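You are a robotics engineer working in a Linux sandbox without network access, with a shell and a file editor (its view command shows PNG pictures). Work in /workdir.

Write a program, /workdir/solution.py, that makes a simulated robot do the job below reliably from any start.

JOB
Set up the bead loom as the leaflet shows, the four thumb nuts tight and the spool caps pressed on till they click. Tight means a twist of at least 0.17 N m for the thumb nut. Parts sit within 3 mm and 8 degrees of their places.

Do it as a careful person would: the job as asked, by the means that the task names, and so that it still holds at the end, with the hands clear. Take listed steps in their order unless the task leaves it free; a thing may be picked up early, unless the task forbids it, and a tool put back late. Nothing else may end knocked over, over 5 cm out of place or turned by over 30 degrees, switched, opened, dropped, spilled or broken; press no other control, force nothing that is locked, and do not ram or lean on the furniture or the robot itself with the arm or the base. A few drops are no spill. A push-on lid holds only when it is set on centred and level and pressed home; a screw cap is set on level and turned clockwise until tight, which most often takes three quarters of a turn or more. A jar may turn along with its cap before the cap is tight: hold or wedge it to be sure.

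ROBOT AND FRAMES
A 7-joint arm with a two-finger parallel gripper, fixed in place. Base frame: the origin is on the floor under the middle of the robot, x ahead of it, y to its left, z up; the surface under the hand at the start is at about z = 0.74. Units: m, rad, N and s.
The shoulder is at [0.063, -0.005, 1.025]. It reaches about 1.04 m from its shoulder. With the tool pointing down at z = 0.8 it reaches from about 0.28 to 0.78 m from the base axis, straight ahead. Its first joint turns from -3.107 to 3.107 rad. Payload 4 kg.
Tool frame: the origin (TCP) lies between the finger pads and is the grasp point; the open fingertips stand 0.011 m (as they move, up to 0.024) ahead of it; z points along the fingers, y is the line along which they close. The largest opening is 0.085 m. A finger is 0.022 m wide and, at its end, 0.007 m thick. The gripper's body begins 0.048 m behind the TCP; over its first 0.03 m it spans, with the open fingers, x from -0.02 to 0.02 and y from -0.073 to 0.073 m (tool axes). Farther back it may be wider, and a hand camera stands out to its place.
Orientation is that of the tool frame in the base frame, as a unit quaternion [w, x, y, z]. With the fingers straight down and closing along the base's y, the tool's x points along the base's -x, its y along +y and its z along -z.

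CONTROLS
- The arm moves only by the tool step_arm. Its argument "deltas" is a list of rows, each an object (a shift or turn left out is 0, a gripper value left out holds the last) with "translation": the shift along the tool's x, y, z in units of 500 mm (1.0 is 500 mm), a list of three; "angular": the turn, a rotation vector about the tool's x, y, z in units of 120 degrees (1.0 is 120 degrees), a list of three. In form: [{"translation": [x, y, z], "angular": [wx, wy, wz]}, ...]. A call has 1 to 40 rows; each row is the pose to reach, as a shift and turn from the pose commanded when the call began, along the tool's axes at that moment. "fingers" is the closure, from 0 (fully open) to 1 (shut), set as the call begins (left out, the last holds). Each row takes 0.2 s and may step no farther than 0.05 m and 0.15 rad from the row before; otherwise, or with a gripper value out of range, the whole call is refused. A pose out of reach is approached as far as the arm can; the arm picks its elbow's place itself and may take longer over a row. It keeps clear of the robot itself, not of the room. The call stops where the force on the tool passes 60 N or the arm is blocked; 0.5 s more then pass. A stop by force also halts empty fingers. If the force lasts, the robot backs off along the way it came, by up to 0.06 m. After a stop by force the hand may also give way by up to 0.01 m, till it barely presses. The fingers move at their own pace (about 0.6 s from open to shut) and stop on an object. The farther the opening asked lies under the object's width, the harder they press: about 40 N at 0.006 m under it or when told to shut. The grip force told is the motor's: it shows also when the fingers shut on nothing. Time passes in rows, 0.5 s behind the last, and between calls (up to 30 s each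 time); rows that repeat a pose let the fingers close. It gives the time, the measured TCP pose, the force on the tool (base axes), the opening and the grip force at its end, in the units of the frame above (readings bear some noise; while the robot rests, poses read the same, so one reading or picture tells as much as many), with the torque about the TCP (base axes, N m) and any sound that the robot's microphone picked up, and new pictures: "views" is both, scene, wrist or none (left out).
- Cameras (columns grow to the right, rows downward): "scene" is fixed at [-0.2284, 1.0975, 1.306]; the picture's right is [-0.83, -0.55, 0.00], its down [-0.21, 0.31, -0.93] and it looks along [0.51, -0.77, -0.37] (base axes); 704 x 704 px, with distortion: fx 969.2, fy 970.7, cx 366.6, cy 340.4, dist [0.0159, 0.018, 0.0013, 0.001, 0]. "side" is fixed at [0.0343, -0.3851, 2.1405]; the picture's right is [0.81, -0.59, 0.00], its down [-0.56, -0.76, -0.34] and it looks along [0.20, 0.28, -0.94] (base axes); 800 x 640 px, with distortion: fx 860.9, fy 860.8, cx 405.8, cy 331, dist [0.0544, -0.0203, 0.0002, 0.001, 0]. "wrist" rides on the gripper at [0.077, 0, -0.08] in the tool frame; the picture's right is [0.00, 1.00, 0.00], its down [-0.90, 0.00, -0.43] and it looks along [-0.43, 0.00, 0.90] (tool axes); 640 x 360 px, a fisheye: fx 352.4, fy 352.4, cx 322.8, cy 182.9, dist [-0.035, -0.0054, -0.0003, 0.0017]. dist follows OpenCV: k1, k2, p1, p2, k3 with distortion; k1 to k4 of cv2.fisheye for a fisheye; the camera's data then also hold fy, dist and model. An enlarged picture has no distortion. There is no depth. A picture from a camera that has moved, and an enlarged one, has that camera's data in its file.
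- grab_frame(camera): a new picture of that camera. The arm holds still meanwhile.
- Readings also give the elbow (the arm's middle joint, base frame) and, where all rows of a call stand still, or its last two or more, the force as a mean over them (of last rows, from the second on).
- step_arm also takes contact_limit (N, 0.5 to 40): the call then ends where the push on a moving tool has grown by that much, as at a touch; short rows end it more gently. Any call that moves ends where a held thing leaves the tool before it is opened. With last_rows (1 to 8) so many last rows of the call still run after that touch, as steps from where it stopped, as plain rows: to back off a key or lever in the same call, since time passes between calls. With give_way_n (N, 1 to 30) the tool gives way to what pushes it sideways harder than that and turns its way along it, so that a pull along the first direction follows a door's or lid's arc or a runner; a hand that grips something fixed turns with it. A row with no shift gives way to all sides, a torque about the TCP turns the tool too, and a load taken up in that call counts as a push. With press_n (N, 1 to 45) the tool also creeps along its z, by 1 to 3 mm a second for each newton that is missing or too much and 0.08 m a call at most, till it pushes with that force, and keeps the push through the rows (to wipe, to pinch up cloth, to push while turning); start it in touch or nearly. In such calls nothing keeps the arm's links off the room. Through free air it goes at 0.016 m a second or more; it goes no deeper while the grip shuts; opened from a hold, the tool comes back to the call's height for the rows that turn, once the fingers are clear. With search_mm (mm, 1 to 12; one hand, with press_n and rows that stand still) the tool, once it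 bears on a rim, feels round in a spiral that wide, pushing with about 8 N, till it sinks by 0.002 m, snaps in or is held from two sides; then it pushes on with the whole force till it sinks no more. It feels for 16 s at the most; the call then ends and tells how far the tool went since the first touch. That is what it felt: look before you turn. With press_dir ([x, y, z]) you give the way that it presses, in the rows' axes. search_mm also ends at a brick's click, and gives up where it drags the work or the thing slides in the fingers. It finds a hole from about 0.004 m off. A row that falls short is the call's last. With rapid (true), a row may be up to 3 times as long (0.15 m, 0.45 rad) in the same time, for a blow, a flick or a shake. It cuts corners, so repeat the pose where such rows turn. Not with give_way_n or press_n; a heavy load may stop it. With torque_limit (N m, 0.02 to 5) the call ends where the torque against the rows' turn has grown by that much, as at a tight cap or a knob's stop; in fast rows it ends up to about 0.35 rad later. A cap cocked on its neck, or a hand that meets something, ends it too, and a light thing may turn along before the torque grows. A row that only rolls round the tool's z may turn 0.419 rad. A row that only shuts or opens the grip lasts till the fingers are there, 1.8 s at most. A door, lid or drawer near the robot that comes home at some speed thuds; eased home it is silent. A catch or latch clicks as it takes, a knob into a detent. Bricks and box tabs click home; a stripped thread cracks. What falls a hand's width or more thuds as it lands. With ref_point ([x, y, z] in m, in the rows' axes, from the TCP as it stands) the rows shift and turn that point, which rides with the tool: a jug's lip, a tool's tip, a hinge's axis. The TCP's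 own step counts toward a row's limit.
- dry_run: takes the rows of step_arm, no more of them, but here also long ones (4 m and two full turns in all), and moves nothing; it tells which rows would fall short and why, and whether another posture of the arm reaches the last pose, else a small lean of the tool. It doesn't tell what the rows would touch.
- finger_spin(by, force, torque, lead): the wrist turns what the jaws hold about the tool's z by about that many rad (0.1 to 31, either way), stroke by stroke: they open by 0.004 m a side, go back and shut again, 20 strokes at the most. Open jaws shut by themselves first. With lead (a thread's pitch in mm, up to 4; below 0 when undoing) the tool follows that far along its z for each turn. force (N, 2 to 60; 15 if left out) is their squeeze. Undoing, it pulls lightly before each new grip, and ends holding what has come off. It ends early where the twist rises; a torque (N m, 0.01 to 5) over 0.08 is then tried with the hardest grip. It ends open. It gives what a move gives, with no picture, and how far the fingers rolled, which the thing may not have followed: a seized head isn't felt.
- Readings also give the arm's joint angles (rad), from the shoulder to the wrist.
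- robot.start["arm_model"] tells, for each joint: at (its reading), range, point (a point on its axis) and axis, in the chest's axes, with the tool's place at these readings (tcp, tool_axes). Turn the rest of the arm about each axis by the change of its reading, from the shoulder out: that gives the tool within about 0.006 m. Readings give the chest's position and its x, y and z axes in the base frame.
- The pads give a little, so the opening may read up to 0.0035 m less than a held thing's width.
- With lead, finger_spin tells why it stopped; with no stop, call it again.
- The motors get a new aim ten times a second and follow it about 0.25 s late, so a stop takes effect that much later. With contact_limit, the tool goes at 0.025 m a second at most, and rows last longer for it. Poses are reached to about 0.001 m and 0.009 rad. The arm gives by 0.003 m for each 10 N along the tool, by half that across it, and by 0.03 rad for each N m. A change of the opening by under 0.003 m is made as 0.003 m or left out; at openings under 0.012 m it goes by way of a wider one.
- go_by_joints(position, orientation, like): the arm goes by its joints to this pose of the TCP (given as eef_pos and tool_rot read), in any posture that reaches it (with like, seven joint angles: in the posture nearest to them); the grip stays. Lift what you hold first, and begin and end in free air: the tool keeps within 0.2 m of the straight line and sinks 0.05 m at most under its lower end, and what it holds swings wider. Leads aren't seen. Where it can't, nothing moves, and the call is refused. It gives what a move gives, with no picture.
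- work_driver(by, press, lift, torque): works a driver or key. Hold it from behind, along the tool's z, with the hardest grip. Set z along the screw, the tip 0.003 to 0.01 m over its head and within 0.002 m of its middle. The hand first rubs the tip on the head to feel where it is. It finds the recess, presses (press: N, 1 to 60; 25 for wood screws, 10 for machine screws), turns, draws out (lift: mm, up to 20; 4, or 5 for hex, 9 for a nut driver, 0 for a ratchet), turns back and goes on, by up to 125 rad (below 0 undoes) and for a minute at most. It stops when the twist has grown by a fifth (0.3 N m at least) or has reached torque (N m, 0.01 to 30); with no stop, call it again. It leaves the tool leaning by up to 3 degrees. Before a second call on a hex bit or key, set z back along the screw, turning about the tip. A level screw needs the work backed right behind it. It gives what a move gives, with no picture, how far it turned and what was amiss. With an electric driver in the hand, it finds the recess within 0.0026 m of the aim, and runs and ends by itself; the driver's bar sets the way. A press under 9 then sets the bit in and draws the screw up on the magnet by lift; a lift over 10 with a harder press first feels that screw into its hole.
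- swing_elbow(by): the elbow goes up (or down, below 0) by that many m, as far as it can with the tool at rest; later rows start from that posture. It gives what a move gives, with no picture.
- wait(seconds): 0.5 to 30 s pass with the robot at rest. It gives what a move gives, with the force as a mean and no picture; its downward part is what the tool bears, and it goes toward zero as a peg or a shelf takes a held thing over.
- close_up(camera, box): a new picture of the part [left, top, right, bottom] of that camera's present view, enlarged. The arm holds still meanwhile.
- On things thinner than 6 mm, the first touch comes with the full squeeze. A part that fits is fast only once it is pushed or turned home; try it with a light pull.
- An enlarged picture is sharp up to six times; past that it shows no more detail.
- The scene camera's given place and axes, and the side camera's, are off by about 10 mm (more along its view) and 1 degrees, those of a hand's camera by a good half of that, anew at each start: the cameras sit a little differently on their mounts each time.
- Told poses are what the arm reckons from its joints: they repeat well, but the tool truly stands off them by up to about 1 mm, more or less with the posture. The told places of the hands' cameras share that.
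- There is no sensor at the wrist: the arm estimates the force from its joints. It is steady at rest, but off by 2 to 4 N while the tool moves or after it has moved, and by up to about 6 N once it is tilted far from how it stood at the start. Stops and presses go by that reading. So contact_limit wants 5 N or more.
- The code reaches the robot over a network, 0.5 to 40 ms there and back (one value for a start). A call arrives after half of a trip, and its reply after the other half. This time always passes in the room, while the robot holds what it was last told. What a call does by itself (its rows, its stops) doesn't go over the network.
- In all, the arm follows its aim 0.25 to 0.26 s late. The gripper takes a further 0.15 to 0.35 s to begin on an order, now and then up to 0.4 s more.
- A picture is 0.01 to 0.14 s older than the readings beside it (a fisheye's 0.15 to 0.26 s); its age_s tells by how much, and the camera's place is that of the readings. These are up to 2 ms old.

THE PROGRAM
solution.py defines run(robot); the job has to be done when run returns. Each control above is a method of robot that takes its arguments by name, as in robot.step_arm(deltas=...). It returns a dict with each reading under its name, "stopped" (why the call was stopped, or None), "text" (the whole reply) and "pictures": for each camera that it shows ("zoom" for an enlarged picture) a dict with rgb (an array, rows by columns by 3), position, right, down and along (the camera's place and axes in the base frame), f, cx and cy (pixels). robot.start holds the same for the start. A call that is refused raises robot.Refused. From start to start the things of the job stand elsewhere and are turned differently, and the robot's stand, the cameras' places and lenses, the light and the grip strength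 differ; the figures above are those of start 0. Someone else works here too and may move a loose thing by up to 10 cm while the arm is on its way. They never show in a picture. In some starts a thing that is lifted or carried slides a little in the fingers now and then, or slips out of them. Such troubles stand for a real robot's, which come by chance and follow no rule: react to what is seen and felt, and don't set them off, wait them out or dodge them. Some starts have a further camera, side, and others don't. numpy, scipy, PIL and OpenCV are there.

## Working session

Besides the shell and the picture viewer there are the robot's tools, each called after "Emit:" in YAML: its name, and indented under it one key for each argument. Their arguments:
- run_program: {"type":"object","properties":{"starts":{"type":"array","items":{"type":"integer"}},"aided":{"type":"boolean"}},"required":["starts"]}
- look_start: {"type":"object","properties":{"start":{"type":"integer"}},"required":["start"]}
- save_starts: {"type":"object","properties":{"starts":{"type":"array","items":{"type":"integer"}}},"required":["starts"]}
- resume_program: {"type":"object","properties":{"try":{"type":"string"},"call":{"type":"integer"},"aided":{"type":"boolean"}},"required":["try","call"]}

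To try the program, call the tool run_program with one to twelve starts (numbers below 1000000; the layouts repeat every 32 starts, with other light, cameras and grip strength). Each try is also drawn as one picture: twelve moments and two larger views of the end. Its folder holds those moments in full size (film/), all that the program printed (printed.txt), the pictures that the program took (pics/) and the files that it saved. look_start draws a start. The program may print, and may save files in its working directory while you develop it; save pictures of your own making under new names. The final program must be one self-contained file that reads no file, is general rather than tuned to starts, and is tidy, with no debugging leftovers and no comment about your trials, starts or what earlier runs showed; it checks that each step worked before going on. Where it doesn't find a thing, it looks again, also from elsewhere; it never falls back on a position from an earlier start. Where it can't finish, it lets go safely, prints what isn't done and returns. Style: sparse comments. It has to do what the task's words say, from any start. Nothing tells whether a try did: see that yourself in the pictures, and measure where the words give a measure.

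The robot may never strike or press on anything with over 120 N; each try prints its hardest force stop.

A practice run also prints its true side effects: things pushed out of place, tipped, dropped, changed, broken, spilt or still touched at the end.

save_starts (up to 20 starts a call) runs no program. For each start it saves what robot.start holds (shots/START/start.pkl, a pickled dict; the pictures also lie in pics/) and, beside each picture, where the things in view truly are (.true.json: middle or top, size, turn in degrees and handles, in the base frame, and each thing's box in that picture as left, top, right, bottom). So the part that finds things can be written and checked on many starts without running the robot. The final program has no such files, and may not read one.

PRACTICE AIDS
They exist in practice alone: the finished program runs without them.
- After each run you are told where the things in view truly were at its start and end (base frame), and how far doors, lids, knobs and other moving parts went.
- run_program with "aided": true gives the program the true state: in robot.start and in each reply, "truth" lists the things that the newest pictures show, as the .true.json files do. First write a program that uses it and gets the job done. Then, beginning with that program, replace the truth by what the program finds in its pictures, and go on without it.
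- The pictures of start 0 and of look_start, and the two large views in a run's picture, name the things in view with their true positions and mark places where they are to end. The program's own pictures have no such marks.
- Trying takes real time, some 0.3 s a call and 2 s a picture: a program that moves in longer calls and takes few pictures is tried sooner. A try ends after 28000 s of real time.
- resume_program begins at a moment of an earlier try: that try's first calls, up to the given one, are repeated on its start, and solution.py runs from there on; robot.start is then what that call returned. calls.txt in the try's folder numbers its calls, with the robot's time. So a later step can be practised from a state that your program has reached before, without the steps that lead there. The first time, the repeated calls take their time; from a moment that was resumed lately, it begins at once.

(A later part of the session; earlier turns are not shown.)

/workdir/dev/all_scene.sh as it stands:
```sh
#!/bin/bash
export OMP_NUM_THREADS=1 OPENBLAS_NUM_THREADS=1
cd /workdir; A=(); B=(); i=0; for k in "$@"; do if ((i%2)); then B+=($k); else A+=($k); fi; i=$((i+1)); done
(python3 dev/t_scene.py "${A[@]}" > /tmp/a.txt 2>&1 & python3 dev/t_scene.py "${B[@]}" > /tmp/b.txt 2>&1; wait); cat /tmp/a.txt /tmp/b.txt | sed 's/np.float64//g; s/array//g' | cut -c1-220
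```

Emit:
run_program:
  starts: [14,15,16,17,18,19,20,21,22]
  aided: true

```text
start 14: the program ran to its end; ended at 51 s after 56 calls; force stops 0; side effects: none; picture: runs/009_start14/film.png
truly, at the start (base frame, m): loom bed middle [0.463, 0.082, 0.791], turned -138.0 degrees; loom cheek middle [0.528, 0.464, 0.779], turned 110.0 degrees; loom cheek middle [0.644, 0.42, 0.748], turned -90.0 degrees; loom cheek middle [0.507, 0.341, 0.779], turned 90.0 degrees; loom cheek middle [0.697, 0.364, 0.77], turned 77.0 degrees; warp roller middle [0.447, 0.386, 0.76], turned -180.0 degrees; spring bridge middle [0.598, -0.257, 0.757], turned 84.0 degrees; black thread spool middle [0.318, -0.33, 0.765], turned 145.0 degrees; teal seed bead tin middle [0.335, 0.398, 0.76], turned -81.0 degrees; warp roller middle [0.393, 0.386, 0.76], turned -180.0 degrees; spring bridge middle [0.511, -0.235, 0.757], turned -180.0 degrees; white thread spool middle [0.354, -0.131, 0.765], turned 29.0 degrees; red seed bead tin middle [0.349, 0.497, 0.756], turned -119.0 degrees; thumb nut middle [0.454, -0.152, 0.757], turned 90.0 degrees; thumb nut middle [0.507, -0.131, 0.757], turned 143.0 degrees; thumb nut middle [0.454, -0.262, 0.757], turned 90.0 degrees
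truly, at the end (base frame, m): loom bed middle [0.463, 0.082, 0.791], turned -138.0 degrees; loom cheek middle [0.528, 0.464, 0.779], turned 110.0 degrees; loom cheek middle [0.644, 0.42, 0.748], turned -90.0 degrees; loom cheek middle [0.507, 0.341, 0.779], turned 90.0 degrees; loom cheek middle [0.697, 0.364, 0.77], turned 77.0 degrees; warp roller middle [0.447, 0.386, 0.76], turned -180.0 degrees; spring bridge middle [0.598, -0.257, 0.757], turned 84.0 degrees; black thread spool middle [0.318, -0.33, 0.765], turned 145.0 degrees; teal seed bead tin middle [0.335, 0.398, 0.76], turned -81.0 degrees; warp roller middle [0.393, 0.386, 0.76], turned -180.0 degrees; spring bridge middle [0.511, -0.235, 0.757], turned -180.0 degrees; white thread spool middle [0.354, -0.131, 0.765], turned 29.0 degrees; red seed bead tin middle [0.349, 0.497, 0.756], turned -119.0 degrees; thumb nut middle [0.454, -0.152, 0.757], turned 90.0 degrees; thumb nut middle [0.507, -0.131, 0.757], turned 143.0 degrees; thumb nut middle [0.454, -0.262, 0.757], turned 90.0 degrees

start 15: the program ran to its end; ended at 58 s after 58 calls; force stops 0; side effects: none; picture: runs/009_start15/film.png
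truly, at the start (base frame, m): loom bed middle [0.564, -0.022, 0.791], turned 88.0 degrees; loom cheek middle [0.399, 0.265, 0.779], turned 77.0 degrees; loom cheek middle [0.684, 0.331, 0.779], turned -35.0 degrees; loom cheek middle [0.439, 0.179, 0.77], turned 170.0 degrees; loom cheek middle [0.784, 0.243, 0.77], turned -4.0 degrees; warp roller middle [0.586, 0.234, 0.76], turned -154.0 degrees; spring bridge middle [0.695, -0.417, 0.757], turned 76.0 degrees; black thread spool middle [0.481, -0.415, 0.765], turned -88.0 degrees; teal seed bead tin middle [0.493, 0.406, 0.757], turned 174.0 degrees; warp roller middle [0.488, 0.296, 0.76], turned 179.0 degrees; spring bridge middle [0.611, -0.335, 0.757], turned 180.0 degrees; white thread spool middle [0.449, -0.231, 0.765], turned -73.0 degrees; red seed bead tin middle [0.565, 0.404, 0.757], turned -3.0 degrees; thumb nut middle [0.542, -0.231, 0.757], turned -1.0 degrees; thumb nut middle [0.554, -0.307, 0.757], turned 90.0 degrees; thumb nut middle [0.503, -0.352, 0.757], turned -171.0 degrees
truly, at the end (base frame, m): loom bed middle [0.564, -0.022, 0.791], turned 88.0 degrees; loom cheek middle [0.399, 0.265, 0.779], turned 77.0 degrees; loom cheek middle [0.684, 0.331, 0.779], turned -35.0 degrees; loom cheek middle [0.439, 0.179, 0.77], turned 170.0 degrees; loom cheek middle [0.784, 0.243, 0.77], turned -4.0 degrees; warp roller middle [0.586, 0.234, 0.76], turned -154.0 degrees; spring bridge middle [0.695, -0.417, 0.757], turned 76.0 degrees; black thread spool middle [0.481, -0.415, 0.765], turned -88.0 degrees; teal seed bead tin middle [0.493, 0.406, 0.757], turned 174.0 degrees; warp roller middle [0.488, 0.296, 0.76], turned 179.0 degrees; spring bridge middle [0.611, -0.335, 0.757],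 turned 180.0 degrees; white thread spool middle [0.449, -0.231, 0.765], turned -73.0 degrees; red seed bead tin middle [0.565, 0.404, 0.757], turned -3.0 degrees; thumb nut middle [0.542, -0.231, 0.757], turned -1.0 degrees; thumb nut middle [0.554, -0.307, 0.757], turned 90.0 degrees; thumb nut middle [0.503, -0.352, 0.757], turned -171.0 degrees

start 16: the program ran to its end; ended at 49 s after 56 calls; force stops 0; side effects: none; picture: runs/009_start16/film.png
truly, at the start (base frame, m): loom bed middle [0.496, -0.03, 0.791], turned 91.0 degrees; loom cheek middle [0.495, 0.438, 0.749], turned -1.0 degrees; loom cheek middle [0.59, 0.308, 0.748], turned -101.0 degrees; loom cheek middle [0.457, 0.245, 0.779], turned 90.0 degrees; loom cheek middle [0.65, 0.252, 0.77], turned -23.0 degrees; warp roller middle [0.397, 0.29, 0.76], turned 180.0 degrees; spring bridge middle [0.515, -0.431, 0.757], turned 103.0 degrees; black thread spool middle [0.524, -0.375, 0.765], turned 46.0 degrees; teal seed bead tin middle [0.26, 0.271, 0.76], turned -44.0 degrees; warp roller middle [0.343, 0.29, 0.76], turned 180.0 degrees; spring bridge middle [0.461, -0.335, 0.757], turned 180.0 degrees; white thread spool middle [0.234, -0.244, 0.753], turned -90.0 degrees; red seed bead tin middle [0.251, 0.353, 0.76], turned -67.0 degrees; thumb nut middle [0.363, -0.251, 0.757], turned 120.0 degrees; thumb nut middle [0.398, -0.313, 0.757], turned 77.0 degrees; thumb nut middle [0.394, -0.363, 0.757], turned -33.0 degrees
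truly, at the end (base frame, m): loom bed middle [0.496, -0.03, 0.791], turned 91.0 degrees; loom cheek middle [0.495, 0.438, 0.749], turned -1.0 degrees; loom cheek middle [0.59, 0.308, 0.748], turned -101.0 degrees; loom cheek middle [0.457, 0.245, 0.779], turned 90.0 degrees; loom cheek middle [0.65, 0.252, 0.77], turned -23.0 degrees; warp roller middle [0.397, 0.29, 0.76], turned 180.0 degrees; spring bridge middle [0.515, -0.431, 0.757], turned 103.0 degrees; black thread spool middle [0.524, -0.375, 0.765], turned 46.0 degrees; teal seed bead tin middle [0.26, 0.271, 0.76], turned -44.0 degrees; warp roller middle [0.343, 0.29, 0.76], turned 180.0 degrees; spring bridge middle [0.461, -0.335, 0.757], turned 180.0 degrees; white thread spool middle [0.234, -0.244, 0.753], turned -90.0 degrees; red seed bead tin middle [0.251, 0.353, 0.76], turned -67.0 degrees; thumb nut middle [0.363, -0.251, 0.757], turned 120.0 degrees; thumb nut middle [0.398, -0.313, 0.757], turned 77.0 degrees; thumb nut middle [0.394, -0.363, 0.757], turned -33.0 degrees

start 17: the program ran to its end; ended at 59 s after 58 calls; force stops 0; side effects: none; picture: runs/009_start17/film.png
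truly, at the start (base frame, m): loom bed middle [0.519, 0.031, 0.791], turned -95.0 degrees; loom cheek middle [0.614, 0.431, 0.77], turned -92.0 degrees; loom cheek middle [0.565, 0.385, 0.779], turned 90.0 degrees; loom cheek middle [0.31, 0.481, 0.748], turned -177.0 degrees; loom cheek middle [0.728, 0.288, 0.77], turned 97.0 degrees; warp roller middle [0.447, 0.34, 0.76], turned -180.0 degrees; spring bridge middle [0.565, -0.285, 0.757], turned -180.0 degrees; black thread spool middle [0.301, -0.327, 0.765], turned 83.0 degrees; teal seed bead tin middle [0.366, 0.232, 0.757], turned -128.0 degrees; warp roller middle [0.393, 0.34, 0.76], turned -180.0 degrees; spring bridge middle [0.511, -0.285, 0.757], turned -180.0 degrees; white thread spool middle [0.623, -0.383, 0.753], turned 90.0 degrees; red seed bead tin middle [0.343, 0.349, 0.76], turned 170.0 degrees; thumb nut middle [0.454, -0.202, 0.757], turned 90.0 degrees; thumb nut middle [0.407, -0.209, 0.757], turned -141.0 degrees; thumb nut middle [0.442, -0.296, 0.757], turned -91.0 degrees
truly, at the end (base frame, m): loom bed middle [0.519, 0.031, 0.791], turned -95.0 degrees; loom cheek middle [0.614, 0.431, 0.77], turned -92.0 degrees; loom cheek middle [0.565, 0.385, 0.779], turned 90.0 degrees; loom cheek middle [0.31, 0.481, 0.748], turned -177.0 degrees; loom cheek middle [0.728, 0.288, 0.77], turned 97.0 degrees; warp roller middle [0.447, 0.34, 0.76], turned -180.0 degrees; spring bridge middle [0.565, -0.285, 0.757], turned -180.0 degrees; black thread spool middle [0.301, -0.327, 0.765], turned 83.0 degrees; teal seed bead tin middle [0.366, 0.232, 0.757], turned -128.0 degrees; warp roller middle [0.393, 0.34, 0.76], turned -180.0 degrees; spring bridge middle [0.511, -0.285, 0.757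], turned -180.0 degrees; white thread spool middle [0.623, -0.383, 0.753], turned 90.0 degrees; red seed bead tin middle [0.343, 0.349, 0.76], turned 170.0 degrees; thumb nut middle [0.454, -0.202, 0.757], turned 90.0 degrees; thumb nut middle [0.407, -0.209, 0.757], turned -141.0 degrees; thumb nut middle [0.442, -0.296, 0.757], turned -91.0 degrees

start 18: the program ran to its end; ended at 50 s after 56 calls; force stops 0; side effects: none; picture: runs/009_start18/film.png
truly, at the start (base frame, m): loom bed middle [0.519, -0.036, 0.791], turned 0.0 degrees; loom cheek middle [0.576, 0.32, 0.779], turned 71.0 degrees; loom cheek middle [0.642, 0.264, 0.779], turned -74.0 degrees; loom cheek middle [0.559, 0.193, 0.779], turned 88.0 degrees; loom cheek middle [0.647, 0.162, 0.779], turned -135.0 degrees; warp roller middle [0.5, 0.239, 0.76], turned 178.0 degrees; spring bridge middle [0.632, -0.367, 0.757], turned 14.0 degrees; black thread spool middle [0.415, -0.357, 0.765], turned 56.0 degrees; teal seed bead tin middle [0.362, 0.162, 0.76], turned 144.0 degrees; warp roller middle [0.446, 0.241, 0.76], turned 178.0 degrees; spring bridge middle [0.561, -0.385, 0.757], turned -180.0 degrees; white thread spool middle [0.619, -0.528, 0.753], turned -5.0 degrees; red seed bead tin middle [0.345, 0.286, 0.757], turned 54.0 degrees; thumb nut middle [0.517, -0.29, 0.757], turned 25.0 degrees; thumb nut middle [0.504, -0.357, 0.757], turned 90.0 degrees; thumb nut middle [0.504, -0.412, 0.757], turned 90.0 degrees
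truly, at the end (base frame, m): loom bed middle [0.519, -0.036, 0.791], turned 0.0 degrees; loom cheek middle [0.576, 0.32, 0.779], turned 71.0 degrees; loom cheek middle [0.642, 0.264, 0.779], turned -74.0 degrees; loom cheek middle [0.559, 0.193, 0.779], turned 88.0 degrees; loom cheek middle [0.647, 0.162, 0.779], turned -135.0 degrees; warp roller middle [0.5, 0.239, 0.76], turned 178.0 degrees; spring bridge middle [0.632, -0.367, 0.757], turned 14.0 degrees; black thread spool middle [0.415, -0.357, 0.765], turned 56.0 degrees; teal seed bead tin middle [0.362, 0.162, 0.76], turned 144.0 degrees; warp roller middle [0.446, 0.241, 0.76], turned 178.0 degrees; spring bridge middle [0.561, -0.385, 0.757], turned -180.0 degrees; white thread spool middle [0.619, -0.528, 0.753], turned -5.0 degrees; red seed bead tin middle [0.345, 0.286, 0.757], turned 54.0 degrees; thumb nut middle [0.517, -0.29, 0.757], turned 25.0 degrees; thumb nut middle [0.504, -0.357, 0.757], turned 90.0 degrees; thumb nut middle [0.504, -0.412, 0.757], turned 90.0 degrees

start 19: the program ran to its end; ended at 50 s after 56 calls; force stops 0; side effects: none; picture: runs/009_start19/film.png
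truly, at the start (base frame, m): loom bed middle [0.455, 0.039, 0.791], turned -165.0 degrees; loom cheek middle [0.635, 0.456, 0.748], turned -127.0 degrees; loom cheek middle [0.555, 0.422, 0.779], turned 87.0 degrees; loom cheek middle [0.444, 0.529, 0.748], turned -3.0 degrees; loom cheek middle [0.637, 0.328, 0.77], turned 13.0 degrees; warp roller middle [0.354, 0.245, 0.751], turned -94.0 degrees; spring bridge middle [0.572, -0.299, 0.757], turned 22.0 degrees; black thread spool middle [0.445, -0.322, 0.765], turned 61.0 degrees; teal seed bead tin middle [0.506, 0.431, 0.76], turned -96.0 degrees; warp roller middle [0.381, 0.386, 0.76], turned 177.0 degrees; spring bridge middle [0.511, -0.235, 0.757], turned -180.0 degrees; white thread spool middle [0.343, -0.167, 0.765], turned -64.0 degrees; red seed bead tin middle [0.312, 0.474, 0.76], turned -26.0 degrees; thumb nut middle [0.448, -0.133, 0.757], turned 146.0 degrees; thumb nut middle [0.454, -0.207, 0.757], turned 90.0 degrees; thumb nut middle [0.454, -0.262, 0.757], turned 90.0 degrees
truly, at the end (base frame, m): loom bed middle [0.455, 0.039, 0.791], turned -165.0 degrees; loom cheek middle [0.635, 0.456, 0.748], turned -127.0 degrees; loom cheek middle [0.555, 0.422, 0.779], turned 87.0 degrees; loom cheek middle [0.444, 0.529, 0.748], turned -3.0 degrees; loom cheek middle [0.637, 0.328, 0.77], turned 13.0 degrees; warp roller middle [0.354, 0.245, 0.751], turned -94.0 degrees; spring bridge middle [0.572, -0.299, 0.757], turned 22.0 degrees; black thread spool middle [0.445, -0.322, 0.765], turned 61.0 degrees; teal seed bead tin middle [0.506, 0.431, 0.76], turned -96.0 degrees; warp roller middle [0.381, 0.386, 0.76], turned 177.0 degrees; spring bridge middle [0.511, -0.235, 0.757],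 turned -180.0 degrees; white thread spool middle [0.343, -0.167, 0.765], turned -64.0 degrees; red seed bead tin middle [0.312, 0.474, 0.76], turned -26.0 degrees; thumb nut middle [0.448, -0.133, 0.757], turned 146.0 degrees; thumb nut middle [0.454, -0.207, 0.757], turned 90.0 degrees; thumb nut middle [0.454, -0.262, 0.757], turned 90.0 degrees

start 20: the program ran to its end; ended at 50 s after 56 calls; force stops 0; side effects: none; picture: runs/009_start20/film.png
truly, at the start (base frame, m): loom bed middle [0.459, 0.11, 0.791], turned -11.0 degrees; loom cheek middle [0.487, 0.491, 0.779], turned -81.0 degrees; loom cheek middle [0.644, 0.552, 0.77], turned 92.0 degrees; loom cheek middle [0.42, 0.525, 0.779], turned -180.0 degrees; loom cheek middle [0.542, 0.415, 0.779], turned 119.0 degrees; warp roller middle [0.435, 0.437, 0.76], turned -171.0 degrees; spring bridge middle [0.565, -0.185, 0.757], turned -180.0 degrees; black thread spool middle [0.399, -0.236, 0.765], turned -11.0 degrees; teal seed bead tin middle [0.329, 0.376, 0.76], turned 99.0 degrees; warp roller middle [0.381, 0.429, 0.76], turned -171.0 degrees; spring bridge middle [0.511, -0.185, 0.757], turned -180.0 degrees; white thread spool middle [0.405, -0.317, 0.753], turned 177.0 degrees; red seed bead tin middle [0.293, 0.502, 0.76], turned 140.0 degrees; thumb nut middle [0.461, -0.03, 0.748], turned 103.0 degrees; thumb nut middle [0.5, -0.082, 0.757], turned -52.0 degrees; thumb nut middle [0.454, -0.212, 0.757], turned 90.0 degrees
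truly, at the end (base frame, m): loom bed middle [0.459, 0.11, 0.791], turned -11.0 degrees; loom cheek middle [0.487, 0.491, 0.779], turned -81.0 degrees; loom cheek middle [0.644, 0.552, 0.77], turned 92.0 degrees; loom cheek middle [0.42, 0.525, 0.779], turned -180.0 degrees; loom cheek middle [0.542, 0.415, 0.779], turned 119.0 degrees; warp roller middle [0.435, 0.437, 0.76], turned -171.0 degrees; spring bridge middle [0.565, -0.185, 0.757], turned -180.0 degrees; black thread spool middle [0.399, -0.236, 0.765], turned -11.0 degrees; teal seed bead tin middle [0.329, 0.376, 0.76], turned 99.0 degrees; warp roller middle [0.381, 0.429, 0.76], turned -171.0 degrees; spring bridge middle [0.511, -0.185, 0.757], turned -180.0 degrees; white thread spool middle [0.405, -0.317, 0.753], turned 177.0 degrees; red seed bead tin middle [0.293, 0.502, 0.76], turned 140.0 degrees; thumb nut middle [0.461, -0.03, 0.748], turned 103.0 degrees; thumb nut middle [0.5, -0.082, 0.757], turned -52.0 degrees; thumb nut middle [0.454, -0.212, 0.757], turned 90.0 degrees

start 21: the program ran to its end; ended at 51 s after 56 calls; force stops 0; side effects: none; picture: runs/009_start21/film.png
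truly, at the start (base frame, m): loom bed middle [0.541, -0.057, 0.791], turned -7.0 degrees; loom cheek middle [0.668, 0.399, 0.77], turned 1.0 degrees; loom cheek middle [0.681, 0.314, 0.779], turned 168.0 degrees; loom cheek middle [0.608, 0.341, 0.779], turned -150.0 degrees; loom cheek middle [0.691, 0.27, 0.779], turned -166.0 degrees; warp roller middle [0.547, 0.284, 0.76], turned 179.0 degrees; spring bridge middle [0.665, -0.335, 0.757], turned -180.0 degrees; black thread spool middle [0.406, -0.308, 0.765], turned 90.0 degrees; teal seed bead tin middle [0.387, 0.184, 0.756], turned -102.0 degrees; warp roller middle [0.493, 0.285, 0.76], turned 179.0 degrees; spring bridge middle [0.543, -0.2, 0.748], turned -77.0 degrees; white thread spool middle [0.473, -0.439, 0.765], turned 135.0 degrees; red seed bead tin middle [0.442, 0.293, 0.76], turned -104.0 degrees; thumb nut middle [0.507, -0.316, 0.757], turned -152.0 degrees; thumb nut middle [0.553, -0.291, 0.757], turned 10.0 degrees; thumb nut middle [0.547, -0.376, 0.757], turned 152.0 degrees
truly, at the end (base frame, m): loom bed middle [0.541, -0.057, 0.791], turned -7.0 degrees; loom cheek middle [0.668, 0.399, 0.77], turned 1.0 degrees; loom cheek middle [0.681, 0.314, 0.779], turned 168.0 degrees; loom cheek middle [0.608, 0.341, 0.779], turned -150.0 degrees; loom cheek middle [0.691, 0.27, 0.779], turned -166.0 degrees; warp roller middle [0.547, 0.284, 0.76], turned 179.0 degrees; spring bridge middle [0.665, -0.335, 0.757], turned -180.0 degrees; black thread spool middle [0.406, -0.308, 0.765], turned 90.0 degrees; teal seed bead tin middle [0.387, 0.184, 0.756], turned -102.0 degrees; warp roller middle [0.493, 0.285, 0.76], turned 179.0 degrees; spring bridge middle [0.543, -0.2, 0.748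], turned -77.0 degrees; white thread spool middle [0.473, -0.439, 0.765], turned 135.0 degrees; red seed bead tin middle [0.442, 0.293, 0.76], turned -104.0 degrees; thumb nut middle [0.507, -0.316, 0.757], turned -152.0 degrees; thumb nut middle [0.553, -0.291, 0.757], turned 10.0 degrees; thumb nut middle [0.547, -0.376, 0.757], turned 152.0 degrees

start 22: the program ran to its end; ended at 59 s after 58 calls; force stops 0; side effects: none; picture: runs/009_start22/film.png
truly, at the start (base frame, m): loom bed middle [0.515, 0.037, 0.791], turned -96.0 degrees; loom cheek middle [0.487, 0.474, 0.748], turned -59.0 degrees; loom cheek middle [0.635, 0.163, 0.77], turned 83.0 degrees; loom cheek middle [0.5, 0.374, 0.779], turned -120.0 degrees; loom cheek middle [0.607, 0.332, 0.77], turned 82.0 degrees; warp roller middle [0.429, 0.34, 0.76], turned 176.0 degrees; spring bridge middle [0.54, -0.374, 0.757], turned 165.0 degrees; black thread spool middle [0.353, -0.342, 0.765], turned -86.0 degrees; teal seed bead tin middle [0.308, 0.455, 0.758], turned -179.0 degrees; warp roller middle [0.376, 0.344, 0.76], turned 176.0 degrees; spring bridge middle [0.509, -0.216, 0.757], turned -176.0 degrees; white thread spool middle [0.385, -0.154, 0.753], turned -178.0 degrees; red seed bead tin middle [0.319, 0.324, 0.76], turned 148.0 degrees; thumb nut middle [0.454, -0.202, 0.757], turned 90.0 degrees; thumb nut middle [0.454, -0.257, 0.757], turned 90.0 degrees; thumb nut middle [0.442, -0.302, 0.757], turned 173.0 degrees
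truly, at the end (base frame, m): loom bed middle [0.515, 0.037, 0.791], turned -96.0 degrees; loom cheek middle [0.487, 0.474, 0.748], turned -59.0 degrees; loom cheek middle [0.635, 0.163, 0.77], turned 83.0 degrees; loom cheek middle [0.5, 0.374, 0.779], turned -120.0 degrees; loom cheek middle [0.607, 0.332, 0.77], turned 82.0 degrees; warp roller middle [0.429, 0.34, 0.76], turned 176.0 degrees; spring bridge middle [0.54, -0.374, 0.757], turned 165.0 degrees; black thread spool middle [0.353, -0.342, 0.765], turned -86.0 degrees; teal seed bead tin middle [0.308, 0.455, 0.758], turned -179.0 degrees; warp roller middle [0.376, 0.344, 0.76], turned 176.0 degrees; spring bridge middle [0.509, -0.216, 0.757], turned -176.0 degrees; white thread spool middle [0.385, -0.154, 0.753], turned -178.0 degrees; red seed bead tin middle [0.319, 0.324, 0.76], turned 148.0 degrees; thumb nut middle [0.454, -0.202, 0.757], turned 90.0 degrees; thumb nut middle [0.454, -0.257, 0.757], turned 90.0 degrees; thumb nut middle [0.442, -0.302, 0.757], turned 173.0 degrees
```

Emit:
run_program:
  starts: [23,24,25,26,27,28,29,30,31]
  aided: true

```text
start 23: the program ran to its end; ended at 52 s after 57 calls; force stops 0; side effects: none; picture: runs/010_start23/film.png
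truly, at the start (base frame, m): loom bed middle [0.562, 0.03, 0.791], turned -91.0 degrees; loom cheek middle [0.545, 0.484, 0.749], turned 160.0 degrees; loom cheek middle [0.551, 0.365, 0.779], turned 24.0 degrees; loom cheek middle [0.471, 0.482, 0.748], turned 166.0 degrees; loom cheek middle [0.662, 0.295, 0.77], turned -90.0 degrees; warp roller middle [0.447, 0.34, 0.76], turned -180.0 degrees; spring bridge middle [0.305, -0.296, 0.757], turned -86.0 degrees; black thread spool middle [0.586, -0.28, 0.765], turned -91.0 degrees; teal seed bead tin middle [0.338, 0.446, 0.758], turned -97.0 degrees; warp roller middle [0.393, 0.34, 0.76], turned -180.0 degrees; spring bridge middle [0.514, -0.296, 0.757], turned 178.0 degrees; white thread spool middle [0.398, -0.253, 0.765], turned 88.0 degrees; red seed bead tin middle [0.309, 0.286, 0.76], turned -60.0 degrees; thumb nut middle [0.459, -0.323, 0.757], turned -146.0 degrees; thumb nut middle [0.412, -0.15, 0.748], turned -116.0 degrees; thumb nut middle [0.403, -0.122, 0.748], turned 25.0 degrees
truly, at the end (base frame, m): loom bed middle [0.562, 0.03, 0.791], turned -91.0 degrees; loom cheek middle [0.545, 0.484, 0.749], turned 160.0 degrees; loom cheek middle [0.551, 0.365, 0.779], turned 24.0 degrees; loom cheek middle [0.471, 0.482, 0.748], turned 166.0 degrees; loom cheek middle [0.662, 0.295, 0.77], turned -90.0 degrees; warp roller middle [0.447, 0.34, 0.76], turned -180.0 degrees; spring bridge middle [0.305, -0.296, 0.757], turned -86.0 degrees; black thread spool middle [0.586, -0.28, 0.765], turned -91.0 degrees; teal seed bead tin middle [0.338, 0.446, 0.758], turned -97.0 degrees; warp roller middle [0.393, 0.34, 0.76], turned -180.0 degrees; spring bridge middle [0.514, -0.296, 0.757],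 turned 178.0 degrees; white thread spool middle [0.398, -0.253, 0.765], turned 88.0 degrees; red seed bead tin middle [0.309, 0.286, 0.76], turned -60.0 degrees; thumb nut middle [0.459, -0.323, 0.757], turned -146.0 degrees; thumb nut middle [0.412, -0.15, 0.748], turned -116.0 degrees; thumb nut middle [0.403, -0.122, 0.748], turned 25.0 degrees

start 24: the program ran to its end; ended at 45 s after 51 calls; force stops 0; side effects: none; picture: runs/010_start24/film.png
truly, at the start (base frame, m): loom bed middle [0.404, -0.058, 0.791], turned -155.0 degrees; loom cheek middle [0.441, 0.286, 0.779], turned -87.0 degrees; loom cheek middle [0.499, 0.289, 0.779], turned 93.0 degrees; loom cheek middle [0.356, 0.333, 0.779], turned 146.0 degrees; loom cheek middle [0.517, 0.163, 0.779], turned -11.0 degrees; warp roller middle [0.422, 0.165, 0.76], turned -9.0 degrees; spring bridge middle [0.535, -0.384, 0.757], turned -173.0 degrees; black thread spool middle [0.326, -0.482, 0.765], turned 34.0 degrees; teal seed bead tin middle [0.25, 0.194, 0.76], turned 173.0 degrees; warp roller middle [0.33, 0.235, 0.76], turned -177.0 degrees; spring bridge middle [0.456, -0.384, 0.757], turned -133.0 degrees; white thread spool middle [0.289, -0.281, 0.753], turned 10.0 degrees; red seed bead tin middle [0.268, 0.319, 0.76], turned -115.0 degrees; thumb nut middle [0.459, -0.3, 0.757], turned 20.0 degrees; thumb nut middle [0.371, -0.393, 0.757], turned 15.0 degrees; thumb nut middle [0.464, -0.243, 0.748], turned -21.0 degrees
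truly, at the end (base frame, m): loom bed middle [0.404, -0.058, 0.791], turned -155.0 degrees; loom cheek middle [0.441, 0.286, 0.779], turned -87.0 degrees; loom cheek middle [0.499, 0.289, 0.779], turned 93.0 degrees; loom cheek middle [0.356, 0.333, 0.779], turned 146.0 degrees; loom cheek middle [0.517, 0.163, 0.779], turned -11.0 degrees; warp roller middle [0.422, 0.165, 0.76], turned -9.0 degrees; spring bridge middle [0.535, -0.384, 0.757], turned -173.0 degrees; black thread spool middle [0.326, -0.482, 0.765], turned 34.0 degrees; teal seed bead tin middle [0.25, 0.194, 0.76], turned 173.0 degrees; warp roller middle [0.33, 0.235, 0.76], turned -177.0 degrees; spring bridge middle [0.456, -0.384, 0.757], turned -133.0 degrees; white thread spool middle [0.289, -0.281, 0.753], turned 10.0 degrees; red seed bead tin middle [0.268, 0.319, 0.76], turned -115.0 degrees; thumb nut middle [0.459, -0.3, 0.757], turned 20.0 degrees; thumb nut middle [0.371, -0.393, 0.757], turned 15.0 degrees; thumb nut middle [0.464, -0.243, 0.748], turned -21.0 degrees
skip -2.7 35 -0.05040707114158313
skip 0.0 0 0.010276343077107453

start 25: the program ran to its end; ended at 51 s after 56 calls; force stops 0; side effects: none; picture: runs/010_start25/film.png
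truly, at the start (base frame, m): loom bed middle [0.443, -0.017, 0.791], turned -179.0 degrees; loom cheek middle [0.276, 0.154, 0.748], turned 117.0 degrees; loom cheek middle [0.538, 0.338, 0.779], turned -94.0 degrees; loom cheek middle [0.316, 0.382, 0.779], turned -92.0 degrees; loom cheek middle [0.594, 0.155, 0.77], turned 143.0 degrees; warp roller middle [0.447, 0.29, 0.76], turned -180.0 degrees; spring bridge middle [0.59, -0.407, 0.757], turned 133.0 degrees; black thread spool middle [0.314, -0.42, 0.765], turned -162.0 degrees; teal seed bead tin middle [0.453, 0.402, 0.756], turned 5.0 degrees; warp roller middle [0.393, 0.29, 0.76], turned -180.0 degrees; spring bridge middle [0.511, -0.335, 0.757], turned -180.0 degrees; white thread spool middle [0.395, -0.262, 0.765], turned -161.0 degrees; red seed bead tin middle [0.344, 0.303, 0.76], turned -69.0 degrees; thumb nut middle [0.466, -0.185, 0.748], turned 49.0 degrees; thumb nut middle [0.519, -0.215, 0.751], turned 110.0 degrees; thumb nut middle [0.456, -0.353, 0.757], turned 102.0 degrees
truly, at the end (base frame, m): loom bed middle [0.443, -0.017, 0.791], turned -179.0 degrees; loom cheek middle [0.276, 0.154, 0.748], turned 117.0 degrees; loom cheek middle [0.538, 0.338, 0.779], turned -94.0 degrees; loom cheek middle [0.316, 0.382, 0.779], turned -92.0 degrees; loom cheek middle [0.594, 0.155, 0.77], turned 143.0 degrees; warp roller middle [0.447, 0.29, 0.76], turned -180.0 degrees; spring bridge middle [0.59, -0.407, 0.757], turned 133.0 degrees; black thread spool middle [0.314, -0.42, 0.765], turned -162.0 degrees; teal seed bead tin middle [0.453, 0.402, 0.756], turned 5.0 degrees; warp roller middle [0.393, 0.29, 0.76], turned -180.0 degrees; spring bridge middle [0.511, -0.335, 0.757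], turned -180.0 degrees; white thread spool middle [0.395, -0.262, 0.765], turned -161.0 degrees; red seed bead tin middle [0.344, 0.303, 0.76], turned -69.0 degrees; thumb nut middle [0.466, -0.185, 0.748], turned 49.0 degrees; thumb nut middle [0.519, -0.215, 0.751], turned 110.0 degrees; thumb nut middle [0.456, -0.353, 0.757], turned 102.0 degrees

start 26: the program ran to its end; ended at 59 s after 58 calls; force stops 0; side effects: none; picture: runs/010_start26/film.png
truly, at the start (base frame, m): loom bed middle [0.589, -0.076, 0.791], turned 90.0 degrees; loom cheek middle [0.598, 0.327, 0.779], turned -120.0 degrees; loom cheek middle [0.777, 0.296, 0.77], turned 105.0 degrees; loom cheek middle [0.409, 0.258, 0.779], turned 167.0 degrees; loom cheek middle [0.757, 0.184, 0.77], turned -106.0 degrees; warp roller middle [0.547, 0.24, 0.76], turned -180.0 degrees; spring bridge middle [0.687, -0.452, 0.757], turned -54.0 degrees; black thread spool middle [0.41, -0.451, 0.765], turned 2.0 degrees; teal seed bead tin middle [0.389, 0.141, 0.757], turned 111.0 degrees; warp roller middle [0.493, 0.24, 0.76], turned -180.0 degrees; spring bridge middle [0.611, -0.385, 0.757], turned -180.0 degrees; white thread spool middle [0.365, -0.335, 0.753], turned 91.0 degrees; red seed bead tin middle [0.423, 0.336, 0.76], turned -138.0 degrees; thumb nut middle [0.541, -0.343, 0.757], turned -143.0 degrees; thumb nut middle [0.628, -0.272, 0.752], turned -155.0 degrees; thumb nut middle [0.507, -0.414, 0.757], turned -67.0 degrees
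truly, at the end (base frame, m): loom bed middle [0.589, -0.076, 0.791], turned 90.0 degrees; loom cheek middle [0.598, 0.327, 0.779], turned -120.0 degrees; loom cheek middle [0.777, 0.296, 0.77], turned 105.0 degrees; loom cheek middle [0.409, 0.258, 0.779], turned 167.0 degrees; loom cheek middle [0.757, 0.184, 0.77], turned -106.0 degrees; warp roller middle [0.547, 0.24, 0.76], turned -180.0 degrees; spring bridge middle [0.687, -0.452, 0.757], turned -54.0 degrees; black thread spool middle [0.41, -0.451, 0.765], turned 2.0 degrees; teal seed bead tin middle [0.389, 0.141, 0.757], turned 111.0 degrees; warp roller middle [0.493, 0.24, 0.76], turned -180.0 degrees; spring bridge middle [0.611, -0.385, 0.757], turned -180.0 degrees; white thread spool middle [0.365, -0.335, 0.753], turned 91.0 degrees; red seed bead tin middle [0.423, 0.336, 0.76], turned -138.0 degrees; thumb nut middle [0.541, -0.343, 0.757], turned -143.0 degrees; thumb nut middle [0.628, -0.272, 0.752], turned -155.0 degrees; thumb nut middle [0.507, -0.414, 0.757], turned -67.0 degrees

start 27: the program ran to its end; ended at 49 s after 56 calls; force stops 0; side effects: none; picture: runs/010_start27/film.png
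truly, at the start (base frame, m): loom bed middle [0.554, 0.163, 0.791], turned -176.0 degrees; loom cheek middle [0.631, 0.465, 0.779], turned -35.0 degrees; loom cheek middle [0.829, 0.46, 0.77], turned 151.0 degrees; loom cheek middle [0.675, 0.526, 0.779], turned 46.0 degrees; loom cheek middle [0.679, 0.303, 0.77], turned 109.0 degrees; warp roller middle [0.547, 0.44, 0.76], turned -180.0 degrees; spring bridge middle [0.693, -0.253, 0.757], turned 136.0 degrees; black thread spool middle [0.41, -0.247, 0.765], turned 146.0 degrees; teal seed bead tin middle [0.39, 0.502, 0.757], turned 170.0 degrees; warp roller middle [0.493, 0.44, 0.76], turned -180.0 degrees; spring bridge middle [0.611, -0.185, 0.757], turned -180.0 degrees; white thread spool middle [0.469, -0.141, 0.765], turned -130.0 degrees; red seed bead tin middle [0.512, 0.534, 0.76], turned 179.0 degrees; thumb nut middle [0.597, -0.013, 0.748], turned -16.0 degrees; thumb nut middle [0.501, -0.227, 0.757], turned 84.0 degrees; thumb nut middle [0.617, -0.097, 0.757], turned 2.0 degrees
truly, at the end (base frame, m): loom bed middle [0.554, 0.163, 0.791], turned -176.0 degrees; loom cheek middle [0.631, 0.465, 0.779], turned -35.0 degrees; loom cheek middle [0.829, 0.46, 0.77], turned 151.0 degrees; loom cheek middle [0.675, 0.526, 0.779], turned 46.0 degrees; loom cheek middle [0.679, 0.303, 0.77], turned 109.0 degrees; warp roller middle [0.547, 0.44, 0.76], turned -180.0 degrees; spring bridge middle [0.693, -0.253, 0.757], turned 136.0 degrees; black thread spool middle [0.41, -0.247, 0.765], turned 146.0 degrees; teal seed bead tin middle [0.39, 0.502, 0.757], turned 170.0 degrees; warp roller middle [0.493, 0.44, 0.76], turned -180.0 degrees; spring bridge middle [0.611, -0.185, 0.757], turned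 -180.0 degrees; white thread spool middle [0.469, -0.141, 0.765], turned -130.0 degrees; red seed bead tin middle [0.512, 0.534, 0.76], turned 179.0 degrees; thumb nut middle [0.597, -0.013, 0.748], turned -16.0 degrees; thumb nut middle [0.501, -0.227, 0.757], turned 84.0 degrees; thumb nut middle [0.617, -0.097, 0.757], turned 2.0 degrees

start 28: the program ran to its end; ended at 51 s after 56 calls; force stops 0; side effects: none; picture: runs/010_start28/film.png
truly, at the start (base frame, m): loom bed middle [0.433, 0.035, 0.791], turned 178.0 degrees; loom cheek middle [0.374, 0.445, 0.779], turned -7.0 degrees; loom cheek middle [0.595, 0.185, 0.77], turned 36.0 degrees; loom cheek middle [0.52, 0.398, 0.779], turned 131.0 degrees; loom cheek middle [0.635, 0.277, 0.77], turned -172.0 degrees; warp roller middle [0.447, 0.353, 0.76], turned -179.0 degrees; spring bridge middle [0.583, -0.338, 0.757], turned 37.0 degrees; black thread spool middle [0.305, -0.321, 0.765], turned 169.0 degrees; teal seed bead tin middle [0.289, 0.291, 0.757], turned -30.0 degrees; warp roller middle [0.393, 0.352, 0.76], turned -179.0 degrees; spring bridge middle [0.511, -0.285, 0.757], turned -180.0 degrees; white thread spool middle [0.348, -0.197, 0.765], turned -179.0 degrees; red seed bead tin middle [0.374, 0.242, 0.757], turned -95.0 degrees; thumb nut middle [0.499, -0.13, 0.748], turned 75.0 degrees; thumb nut middle [0.472, -0.245, 0.757], turned -162.0 degrees; thumb nut middle [0.454, -0.312, 0.757], turned 90.0 degrees
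truly, at the end (base frame, m): loom bed middle [0.433, 0.035, 0.791], turned 178.0 degrees; loom cheek middle [0.374, 0.445, 0.779], turned -7.0 degrees; loom cheek middle [0.595, 0.185, 0.77], turned 36.0 degrees; loom cheek middle [0.52, 0.398, 0.779], turned 131.0 degrees; loom cheek middle [0.635, 0.277, 0.77], turned -172.0 degrees; warp roller middle [0.447, 0.353, 0.76], turned -179.0 degrees; spring bridge middle [0.583, -0.338, 0.757], turned 37.0 degrees; black thread spool middle [0.305, -0.321, 0.765], turned 169.0 degrees; teal seed bead tin middle [0.289, 0.291, 0.757], turned -30.0 degrees; warp roller middle [0.393, 0.352, 0.76], turned -179.0 degrees; spring bridge middle [0.511, -0.285, 0.757], turned -180.0 degrees; white thread spool middle [0.348, -0.197, 0.765], turned -179.0 degrees; red seed bead tin middle [0.374, 0.242, 0.757], turned -95.0 degrees; thumb nut middle [0.499, -0.13, 0.748], turned 75.0 degrees; thumb nut middle [0.472, -0.245, 0.757], turned -162.0 degrees; thumb nut middle [0.454, -0.312, 0.757], turned 90.0 degrees

start 29: the program ran to its end; ended at 51 s after 57 calls; force stops 0; side effects: none; picture: runs/010_start29/film.png
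truly, at the start (base frame, m): loom bed middle [0.46, -0.102, 0.791], turned 168.0 degrees; loom cheek middle [0.507, 0.33, 0.779], turned 55.0 degrees; loom cheek middle [0.686, 0.285, 0.77], turned 25.0 degrees; loom cheek middle [0.575, 0.33, 0.779], turned 138.0 degrees; loom cheek middle [0.629, 0.133, 0.77], turned -102.0 degrees; warp roller middle [0.467, 0.166, 0.76], turned -49.0 degrees; spring bridge middle [0.57, -0.385, 0.757], turned -179.0 degrees; black thread spool middle [0.359, -0.411, 0.765], turned 65.0 degrees; teal seed bead tin middle [0.336, 0.138, 0.757], turned -152.0 degrees; warp roller middle [0.384, 0.245, 0.76], turned 178.0 degrees; spring bridge middle [0.516, -0.386, 0.757], turned -179.0 degrees; white thread spool middle [0.599, -0.487, 0.765], turned 78.0 degrees; red seed bead tin middle [0.322, 0.281, 0.76], turned -122.0 degrees; thumb nut middle [0.495, -0.272, 0.749], turned -167.0 degrees; thumb nut middle [0.412, -0.286, 0.757], turned -52.0 degrees; thumb nut middle [0.473, -0.319, 0.757], turned -13.0 degrees
truly, at the end (base frame, m): loom bed middle [0.46, -0.102, 0.791], turned 168.0 degrees; loom cheek middle [0.507, 0.33, 0.779], turned 55.0 degrees; loom cheek middle [0.686, 0.285, 0.77], turned 25.0 degrees; loom cheek middle [0.575, 0.33, 0.779], turned 138.0 degrees; loom cheek middle [0.629, 0.133, 0.77], turned -102.0 degrees; warp roller middle [0.467, 0.166, 0.76], turned -49.0 degrees; spring bridge middle [0.57, -0.385, 0.757], turned -179.0 degrees; black thread spool middle [0.359, -0.411, 0.765], turned 65.0 degrees; teal seed bead tin middle [0.336, 0.138, 0.757], turned -152.0 degrees; warp roller middle [0.384, 0.245, 0.76], turned 178.0 degrees; spring bridge middle [0.516, -0.386, 0.757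], turned -179.0 degrees; white thread spool middle [0.599, -0.487, 0.765], turned 78.0 degrees; red seed bead tin middle [0.322, 0.281, 0.76], turned -122.0 degrees; thumb nut middle [0.495, -0.272, 0.749], turned -167.0 degrees; thumb nut middle [0.412, -0.286, 0.757], turned -52.0 degrees; thumb nut middle [0.473, -0.319, 0.757], turned -13.0 degrees

start 30: the program ran to its end; ended at 52 s after 56 calls; force stops 0; side effects: none; picture: runs/010_start30/film.png
truly, at the start (base frame, m): loom bed middle [0.551, -0.002, 0.791], turned 163.0 degrees; loom cheek middle [0.609, 0.296, 0.779], turned 85.0 degrees; loom cheek middle [0.665, 0.385, 0.779], turned 90.0 degrees; loom cheek middle [0.447, 0.207, 0.753], turned -127.0 degrees; loom cheek middle [0.668, 0.272, 0.779], turned -132.0 degrees; warp roller middle [0.547, 0.34, 0.76], turned 180.0 degrees; spring bridge middle [0.669, -0.272, 0.757], turned 166.0 degrees; black thread spool middle [0.459, -0.281, 0.765], turned -118.0 degrees; teal seed bead tin middle [0.385, 0.309, 0.756], turned 6.0 degrees; warp roller middle [0.489, 0.285, 0.76], turned -8.0 degrees; spring bridge middle [0.611, -0.285, 0.757], turned -180.0 degrees; white thread spool middle [0.372, -0.244, 0.753], turned -89.0 degrees; red seed bead tin middle [0.388, 0.421, 0.756], turned -81.0 degrees; thumb nut middle [0.509, -0.202, 0.757], turned 179.0 degrees; thumb nut middle [0.571, -0.167, 0.748], turned -6.0 degrees; thumb nut middle [0.532, -0.254, 0.757], turned 139.0 degrees
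truly, at the end (base frame, m): loom bed middle [0.551, -0.002, 0.791], turned 163.0 degrees; loom cheek middle [0.609, 0.296, 0.779], turned 85.0 degrees; loom cheek middle [0.665, 0.385, 0.779], turned 90.0 degrees; loom cheek middle [0.447, 0.207, 0.753], turned -127.0 degrees; loom cheek middle [0.668, 0.272, 0.779], turned -132.0 degrees; warp roller middle [0.547, 0.34, 0.76], turned 180.0 degrees; spring bridge middle [0.669, -0.272, 0.757], turned 166.0 degrees; black thread spool middle [0.459, -0.281, 0.765], turned -118.0 degrees; teal seed bead tin middle [0.385, 0.309, 0.756], turned 6.0 degrees; warp roller middle [0.489, 0.285, 0.76], turned -8.0 degrees; spring bridge middle [0.611, -0.285, 0.757], turned -180.0 degrees; white thread spool middle [0.372, -0.244, 0.753], turned -89.0 degrees; red seed bead tin middle [0.388, 0.421, 0.756], turned -81.0 degrees; thumb nut middle [0.509, -0.202, 0.757], turned 179.0 degrees; thumb nut middle [0.571, -0.167, 0.748], turned -6.0 degrees; thumb nut middle [0.532, -0.254, 0.757], turned 139.0 degrees

start 31: the program ran to its end; ended at 46 s after 53 calls; force stops 0; side effects: none; picture: runs/010_start31/film.png
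truly, at the start (base frame, m): loom bed middle [0.391, 0.136, 0.791], turned 45.0 degrees; loom cheek middle [0.251, 0.554, 0.77], turned -143.0 degrees; loom cheek middle [0.515, 0.485, 0.779], turned 90.0 degrees; loom cheek middle [0.457, 0.395, 0.779], turned 90.0 degrees; loom cheek middle [0.543, 0.384, 0.779], turned 97.0 degrees; warp roller middle [0.397, 0.44, 0.76], turned -180.0 degrees; spring bridge middle [0.538, -0.167, 0.757], turned 28.0 degrees; black thread spool middle [0.254, -0.2, 0.765], turned -168.0 degrees; teal seed bead tin middle [0.465, 0.539, 0.76], turned 180.0 degrees; warp roller middle [0.343, 0.44, 0.76], turned -180.0 degrees; spring bridge middle [0.461, -0.185, 0.757], turned -180.0 degrees; white thread spool middle [0.308, -0.322, 0.753], turned 179.0 degrees; red seed bead tin middle [0.264, 0.428, 0.76], turned -39.0 degrees; thumb nut middle [0.399, -0.065, 0.748], turned -16.0 degrees; thumb nut middle [0.404, -0.157, 0.757], turned 90.0 degrees; thumb nut middle [0.404, -0.212, 0.757], turned 90.0 degrees
truly, at the end (base frame, m): loom bed middle [0.391, 0.136, 0.791], turned 45.0 degrees; loom cheek middle [0.251, 0.554, 0.77], turned -143.0 degrees; loom cheek middle [0.515, 0.485, 0.779], turned 90.0 degrees; loom cheek middle [0.457, 0.395, 0.779], turned 90.0 degrees; loom cheek middle [0.543, 0.384, 0.779], turned 97.0 degrees; warp roller middle [0.397, 0.44, 0.76], turned -180.0 degrees; spring bridge middle [0.538, -0.167, 0.757], turned 28.0 degrees; black thread spool middle [0.254, -0.2, 0.765], turned -168.0 degrees; teal seed bead tin middle [0.465, 0.539, 0.76], turned 180.0 degrees; warp roller middle [0.343, 0.44, 0.76], turned -180.0 degrees; spring bridge middle [0.461, -0.185, 0.757], turned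 -180.0 degrees; white thread spool middle [0.308, -0.322, 0.753], turned 179.0 degrees; red seed bead tin middle [0.264, 0.428, 0.76], turned -39.0 degrees; thumb nut middle [0.399, -0.065, 0.748], turned -16.0 degrees; thumb nut middle [0.404, -0.157, 0.757], turned 90.0 degrees; thumb nut middle [0.404, -0.212, 0.757], turned 90.0 degrees
skip -2.7 35 -0.009289520638958715
```

```bash
cd /workdir && ls runs | tail -12 && wc -l src/*.py
(dev/all_scene.sh $(seq 0 31) > /tmp/all.txt 2>&1 &) ; sleep 560; cat /tmp/a.txt /tmp/b.txt | cut -c1-200
```

```text
009_start20
009_start21
009_start22
010_start23
010_start24
010_start25
010_start26
010_start27
010_start28
010_start29
010_start30
010_start31
   93 src/10_geom.py
  151 src/20_shape.py
  149 src/25_models.py
  190 src/30_view.py
  358 src/35_scene.py
  232 src/40_arm.py
   57 src/50_space.py
  282 src/55_plan.py
 1512 total
0 front 0.244 bed err 1.3 0.0 sup 0.77 leaf 34 0.74 mats 2 n 18 t 26
2 front 0.290 bed err 0.3 0.1 sup 0.77 leaf 33 0.77 mats 2 n 18 t 23
4 front 0.390 bed err 0.8 0.0 sup 0.78 leaf 34 0.80 mats 2 n 18 t 26
6 front 0.290 bed err 0.1 -0.4 sup 0.79 leaf 32 0.52 mats 2 n 18 t 31
8 front 0.240 bed err 0.8 0.1 sup 0.78 leaf 34 0.74 mats 2 n 18 t 28
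10 front 0.292 bed err 0.6 0.0 sup 0.81 leaf 33 0.50 mats 2 n 18 t 26
12 front 0.292 bed err 1.0 0.0 sup 0.78 leaf 33 0.48 mats 2 n 18 t 23
14 front 0.240 bed err 0.5 -0.4 sup 0.78 leaf 32 0.55 mats 2 n 18 t 21
16 front 0.192 bed err 1.0 -0.5 sup 0.75 leaf 33 0.47 mats 2 n 18 t 20
   BAD red seed bead tin [0.251, 0.353, 0.76] 0 e [ 1.4 -0.3 -0. ] tilt 5 yawerr 0 sup 0.62 merit 1156
18 front 0.294 bed err 2.7 0.4 sup 0.72 leaf 34 0.76 mats 2 n 18 t 23
20 front 0.240 bed err 1.0 0.5 sup 0.75 leaf 34 0.53 mats 2 n 18 t 22
   BAD red seed bead tin [0.293, 0.502, 0.76] 0 e [-2.1 -0.7  2.6] tilt 11 yawerr 0 sup 0.57 merit 917
22 front 0.242 bed err 1.3 0.4 sup 0.71 leaf 32 0.55 mats 2 n 18 t 24
24 front 0.192 bed err 1.0 0.0 sup 0.72 leaf 33 0.55 mats 2 n 18 t 24
26 front 0.342 bed err 0.8 0.1 sup 0.77 leaf 34 0.79 mats 2 n 18 t 25
   BAD red seed bead tin [0.423, 0.336, 0.76] 0 e [-0.5  1.3 -0.4] tilt 5 yawerr 0 sup 0.55 merit 1103
28 front 0.244 bed err 1.9 0.0 sup 0.64 leaf 32 0.57 mats 2 n 18 t 23
   BAD spring bridge [0.583, -0.338, 0.757] 0 e [ 2.6  0.1 -2.4] tilt 0 yawerr 0 sup 0.79 merit 2698
30 front 0.340 bed err 0.6 -0.5 sup 0.79 leaf 34 0.77 mats 2 n 18 t 23
   BAD red seed bead tin [0.388, 0.421, 0.756] 20 e [-1.   0.3 -1.3] tilt 13 yawerr 0 sup 0.56 merit 726
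1 front 0.292 bed err 0.8 -0.2 sup 0.82 leaf 35 0.79 mats 2 n 18 t 26
3 front 0.292 bed err 0.4 0.3 sup 0.77 leaf 35 0.74 mats 2 n 18 t 23
5 front 0.390 bed err 0.5 0.3 sup 0.81 leaf 34 0.80 mats 2 n 18 t 27
7 front 0.290 bed err 1.4 -0.1 sup 0.75 leaf 34 0.73 mats 2 n 18 t 26
9 front 0.290 bed err 0.3 0.3 sup 0.81 leaf 31 0.85 mats 2 n 18 t 29
11 front 0.292 bed err 1.9 0.0 sup 0.81 leaf 33 0.55 mats 2 n 18 t 26
   BAD red seed bead tin [0.335, 0.413, 0.756] 18 e [-2.4 -0.   2.9] tilt 0 yawerr 0 sup 0.47 merit 428
13 front 0.342 bed err 0.8 -0.3 sup 0.70 leaf 35 0.67 mats 2 n 18 t 21
15 front 0.340 bed err 0.7 -0.1 sup 0.79 leaf 33 0.73 mats 2 n 18 t 20
17 front 0.240 bed err 0.2 -0.2 sup 0.82 leaf 31 0.69 mats 2 n 18 t 18
19 front 0.240 bed err 0.6 -0.4 sup 0.77 leaf 33 0.45 mats 2 n 18 t 20
21 front 0.340 bed err 0.4 0.0 sup 0.78 leaf 34 0.46 mats 2 n 18 t 22
23 front 0.242 bed err 0.8 -0.1 sup 0.69 leaf 32 0.55 mats 2 n 18 t 23
25 front 0.240 bed err 1.5 -0.4 sup 0.69 leaf 34 0.73 mats 2 n 18 t 24
27 front 0.342 bed err 1.1 -0.5 sup 0.77 leaf 35 0.78 mats 2 n 18 t 26
   BAD loom cheek [0.675, 0.526, 0.779] 0 e [ 2.2  0.9 -2.7] tilt 0 yawerr 0 sup 0.80 merit 1684
29 front 0.240 bed err 0.6 0.2 sup 0.77 leaf 33 0.55 mats 2 n 18 t 25
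31 front 0.192 bed err 0.3 -0.3 sup 0.75 leaf 34 0.73 mats 2 n 18 t 24
```

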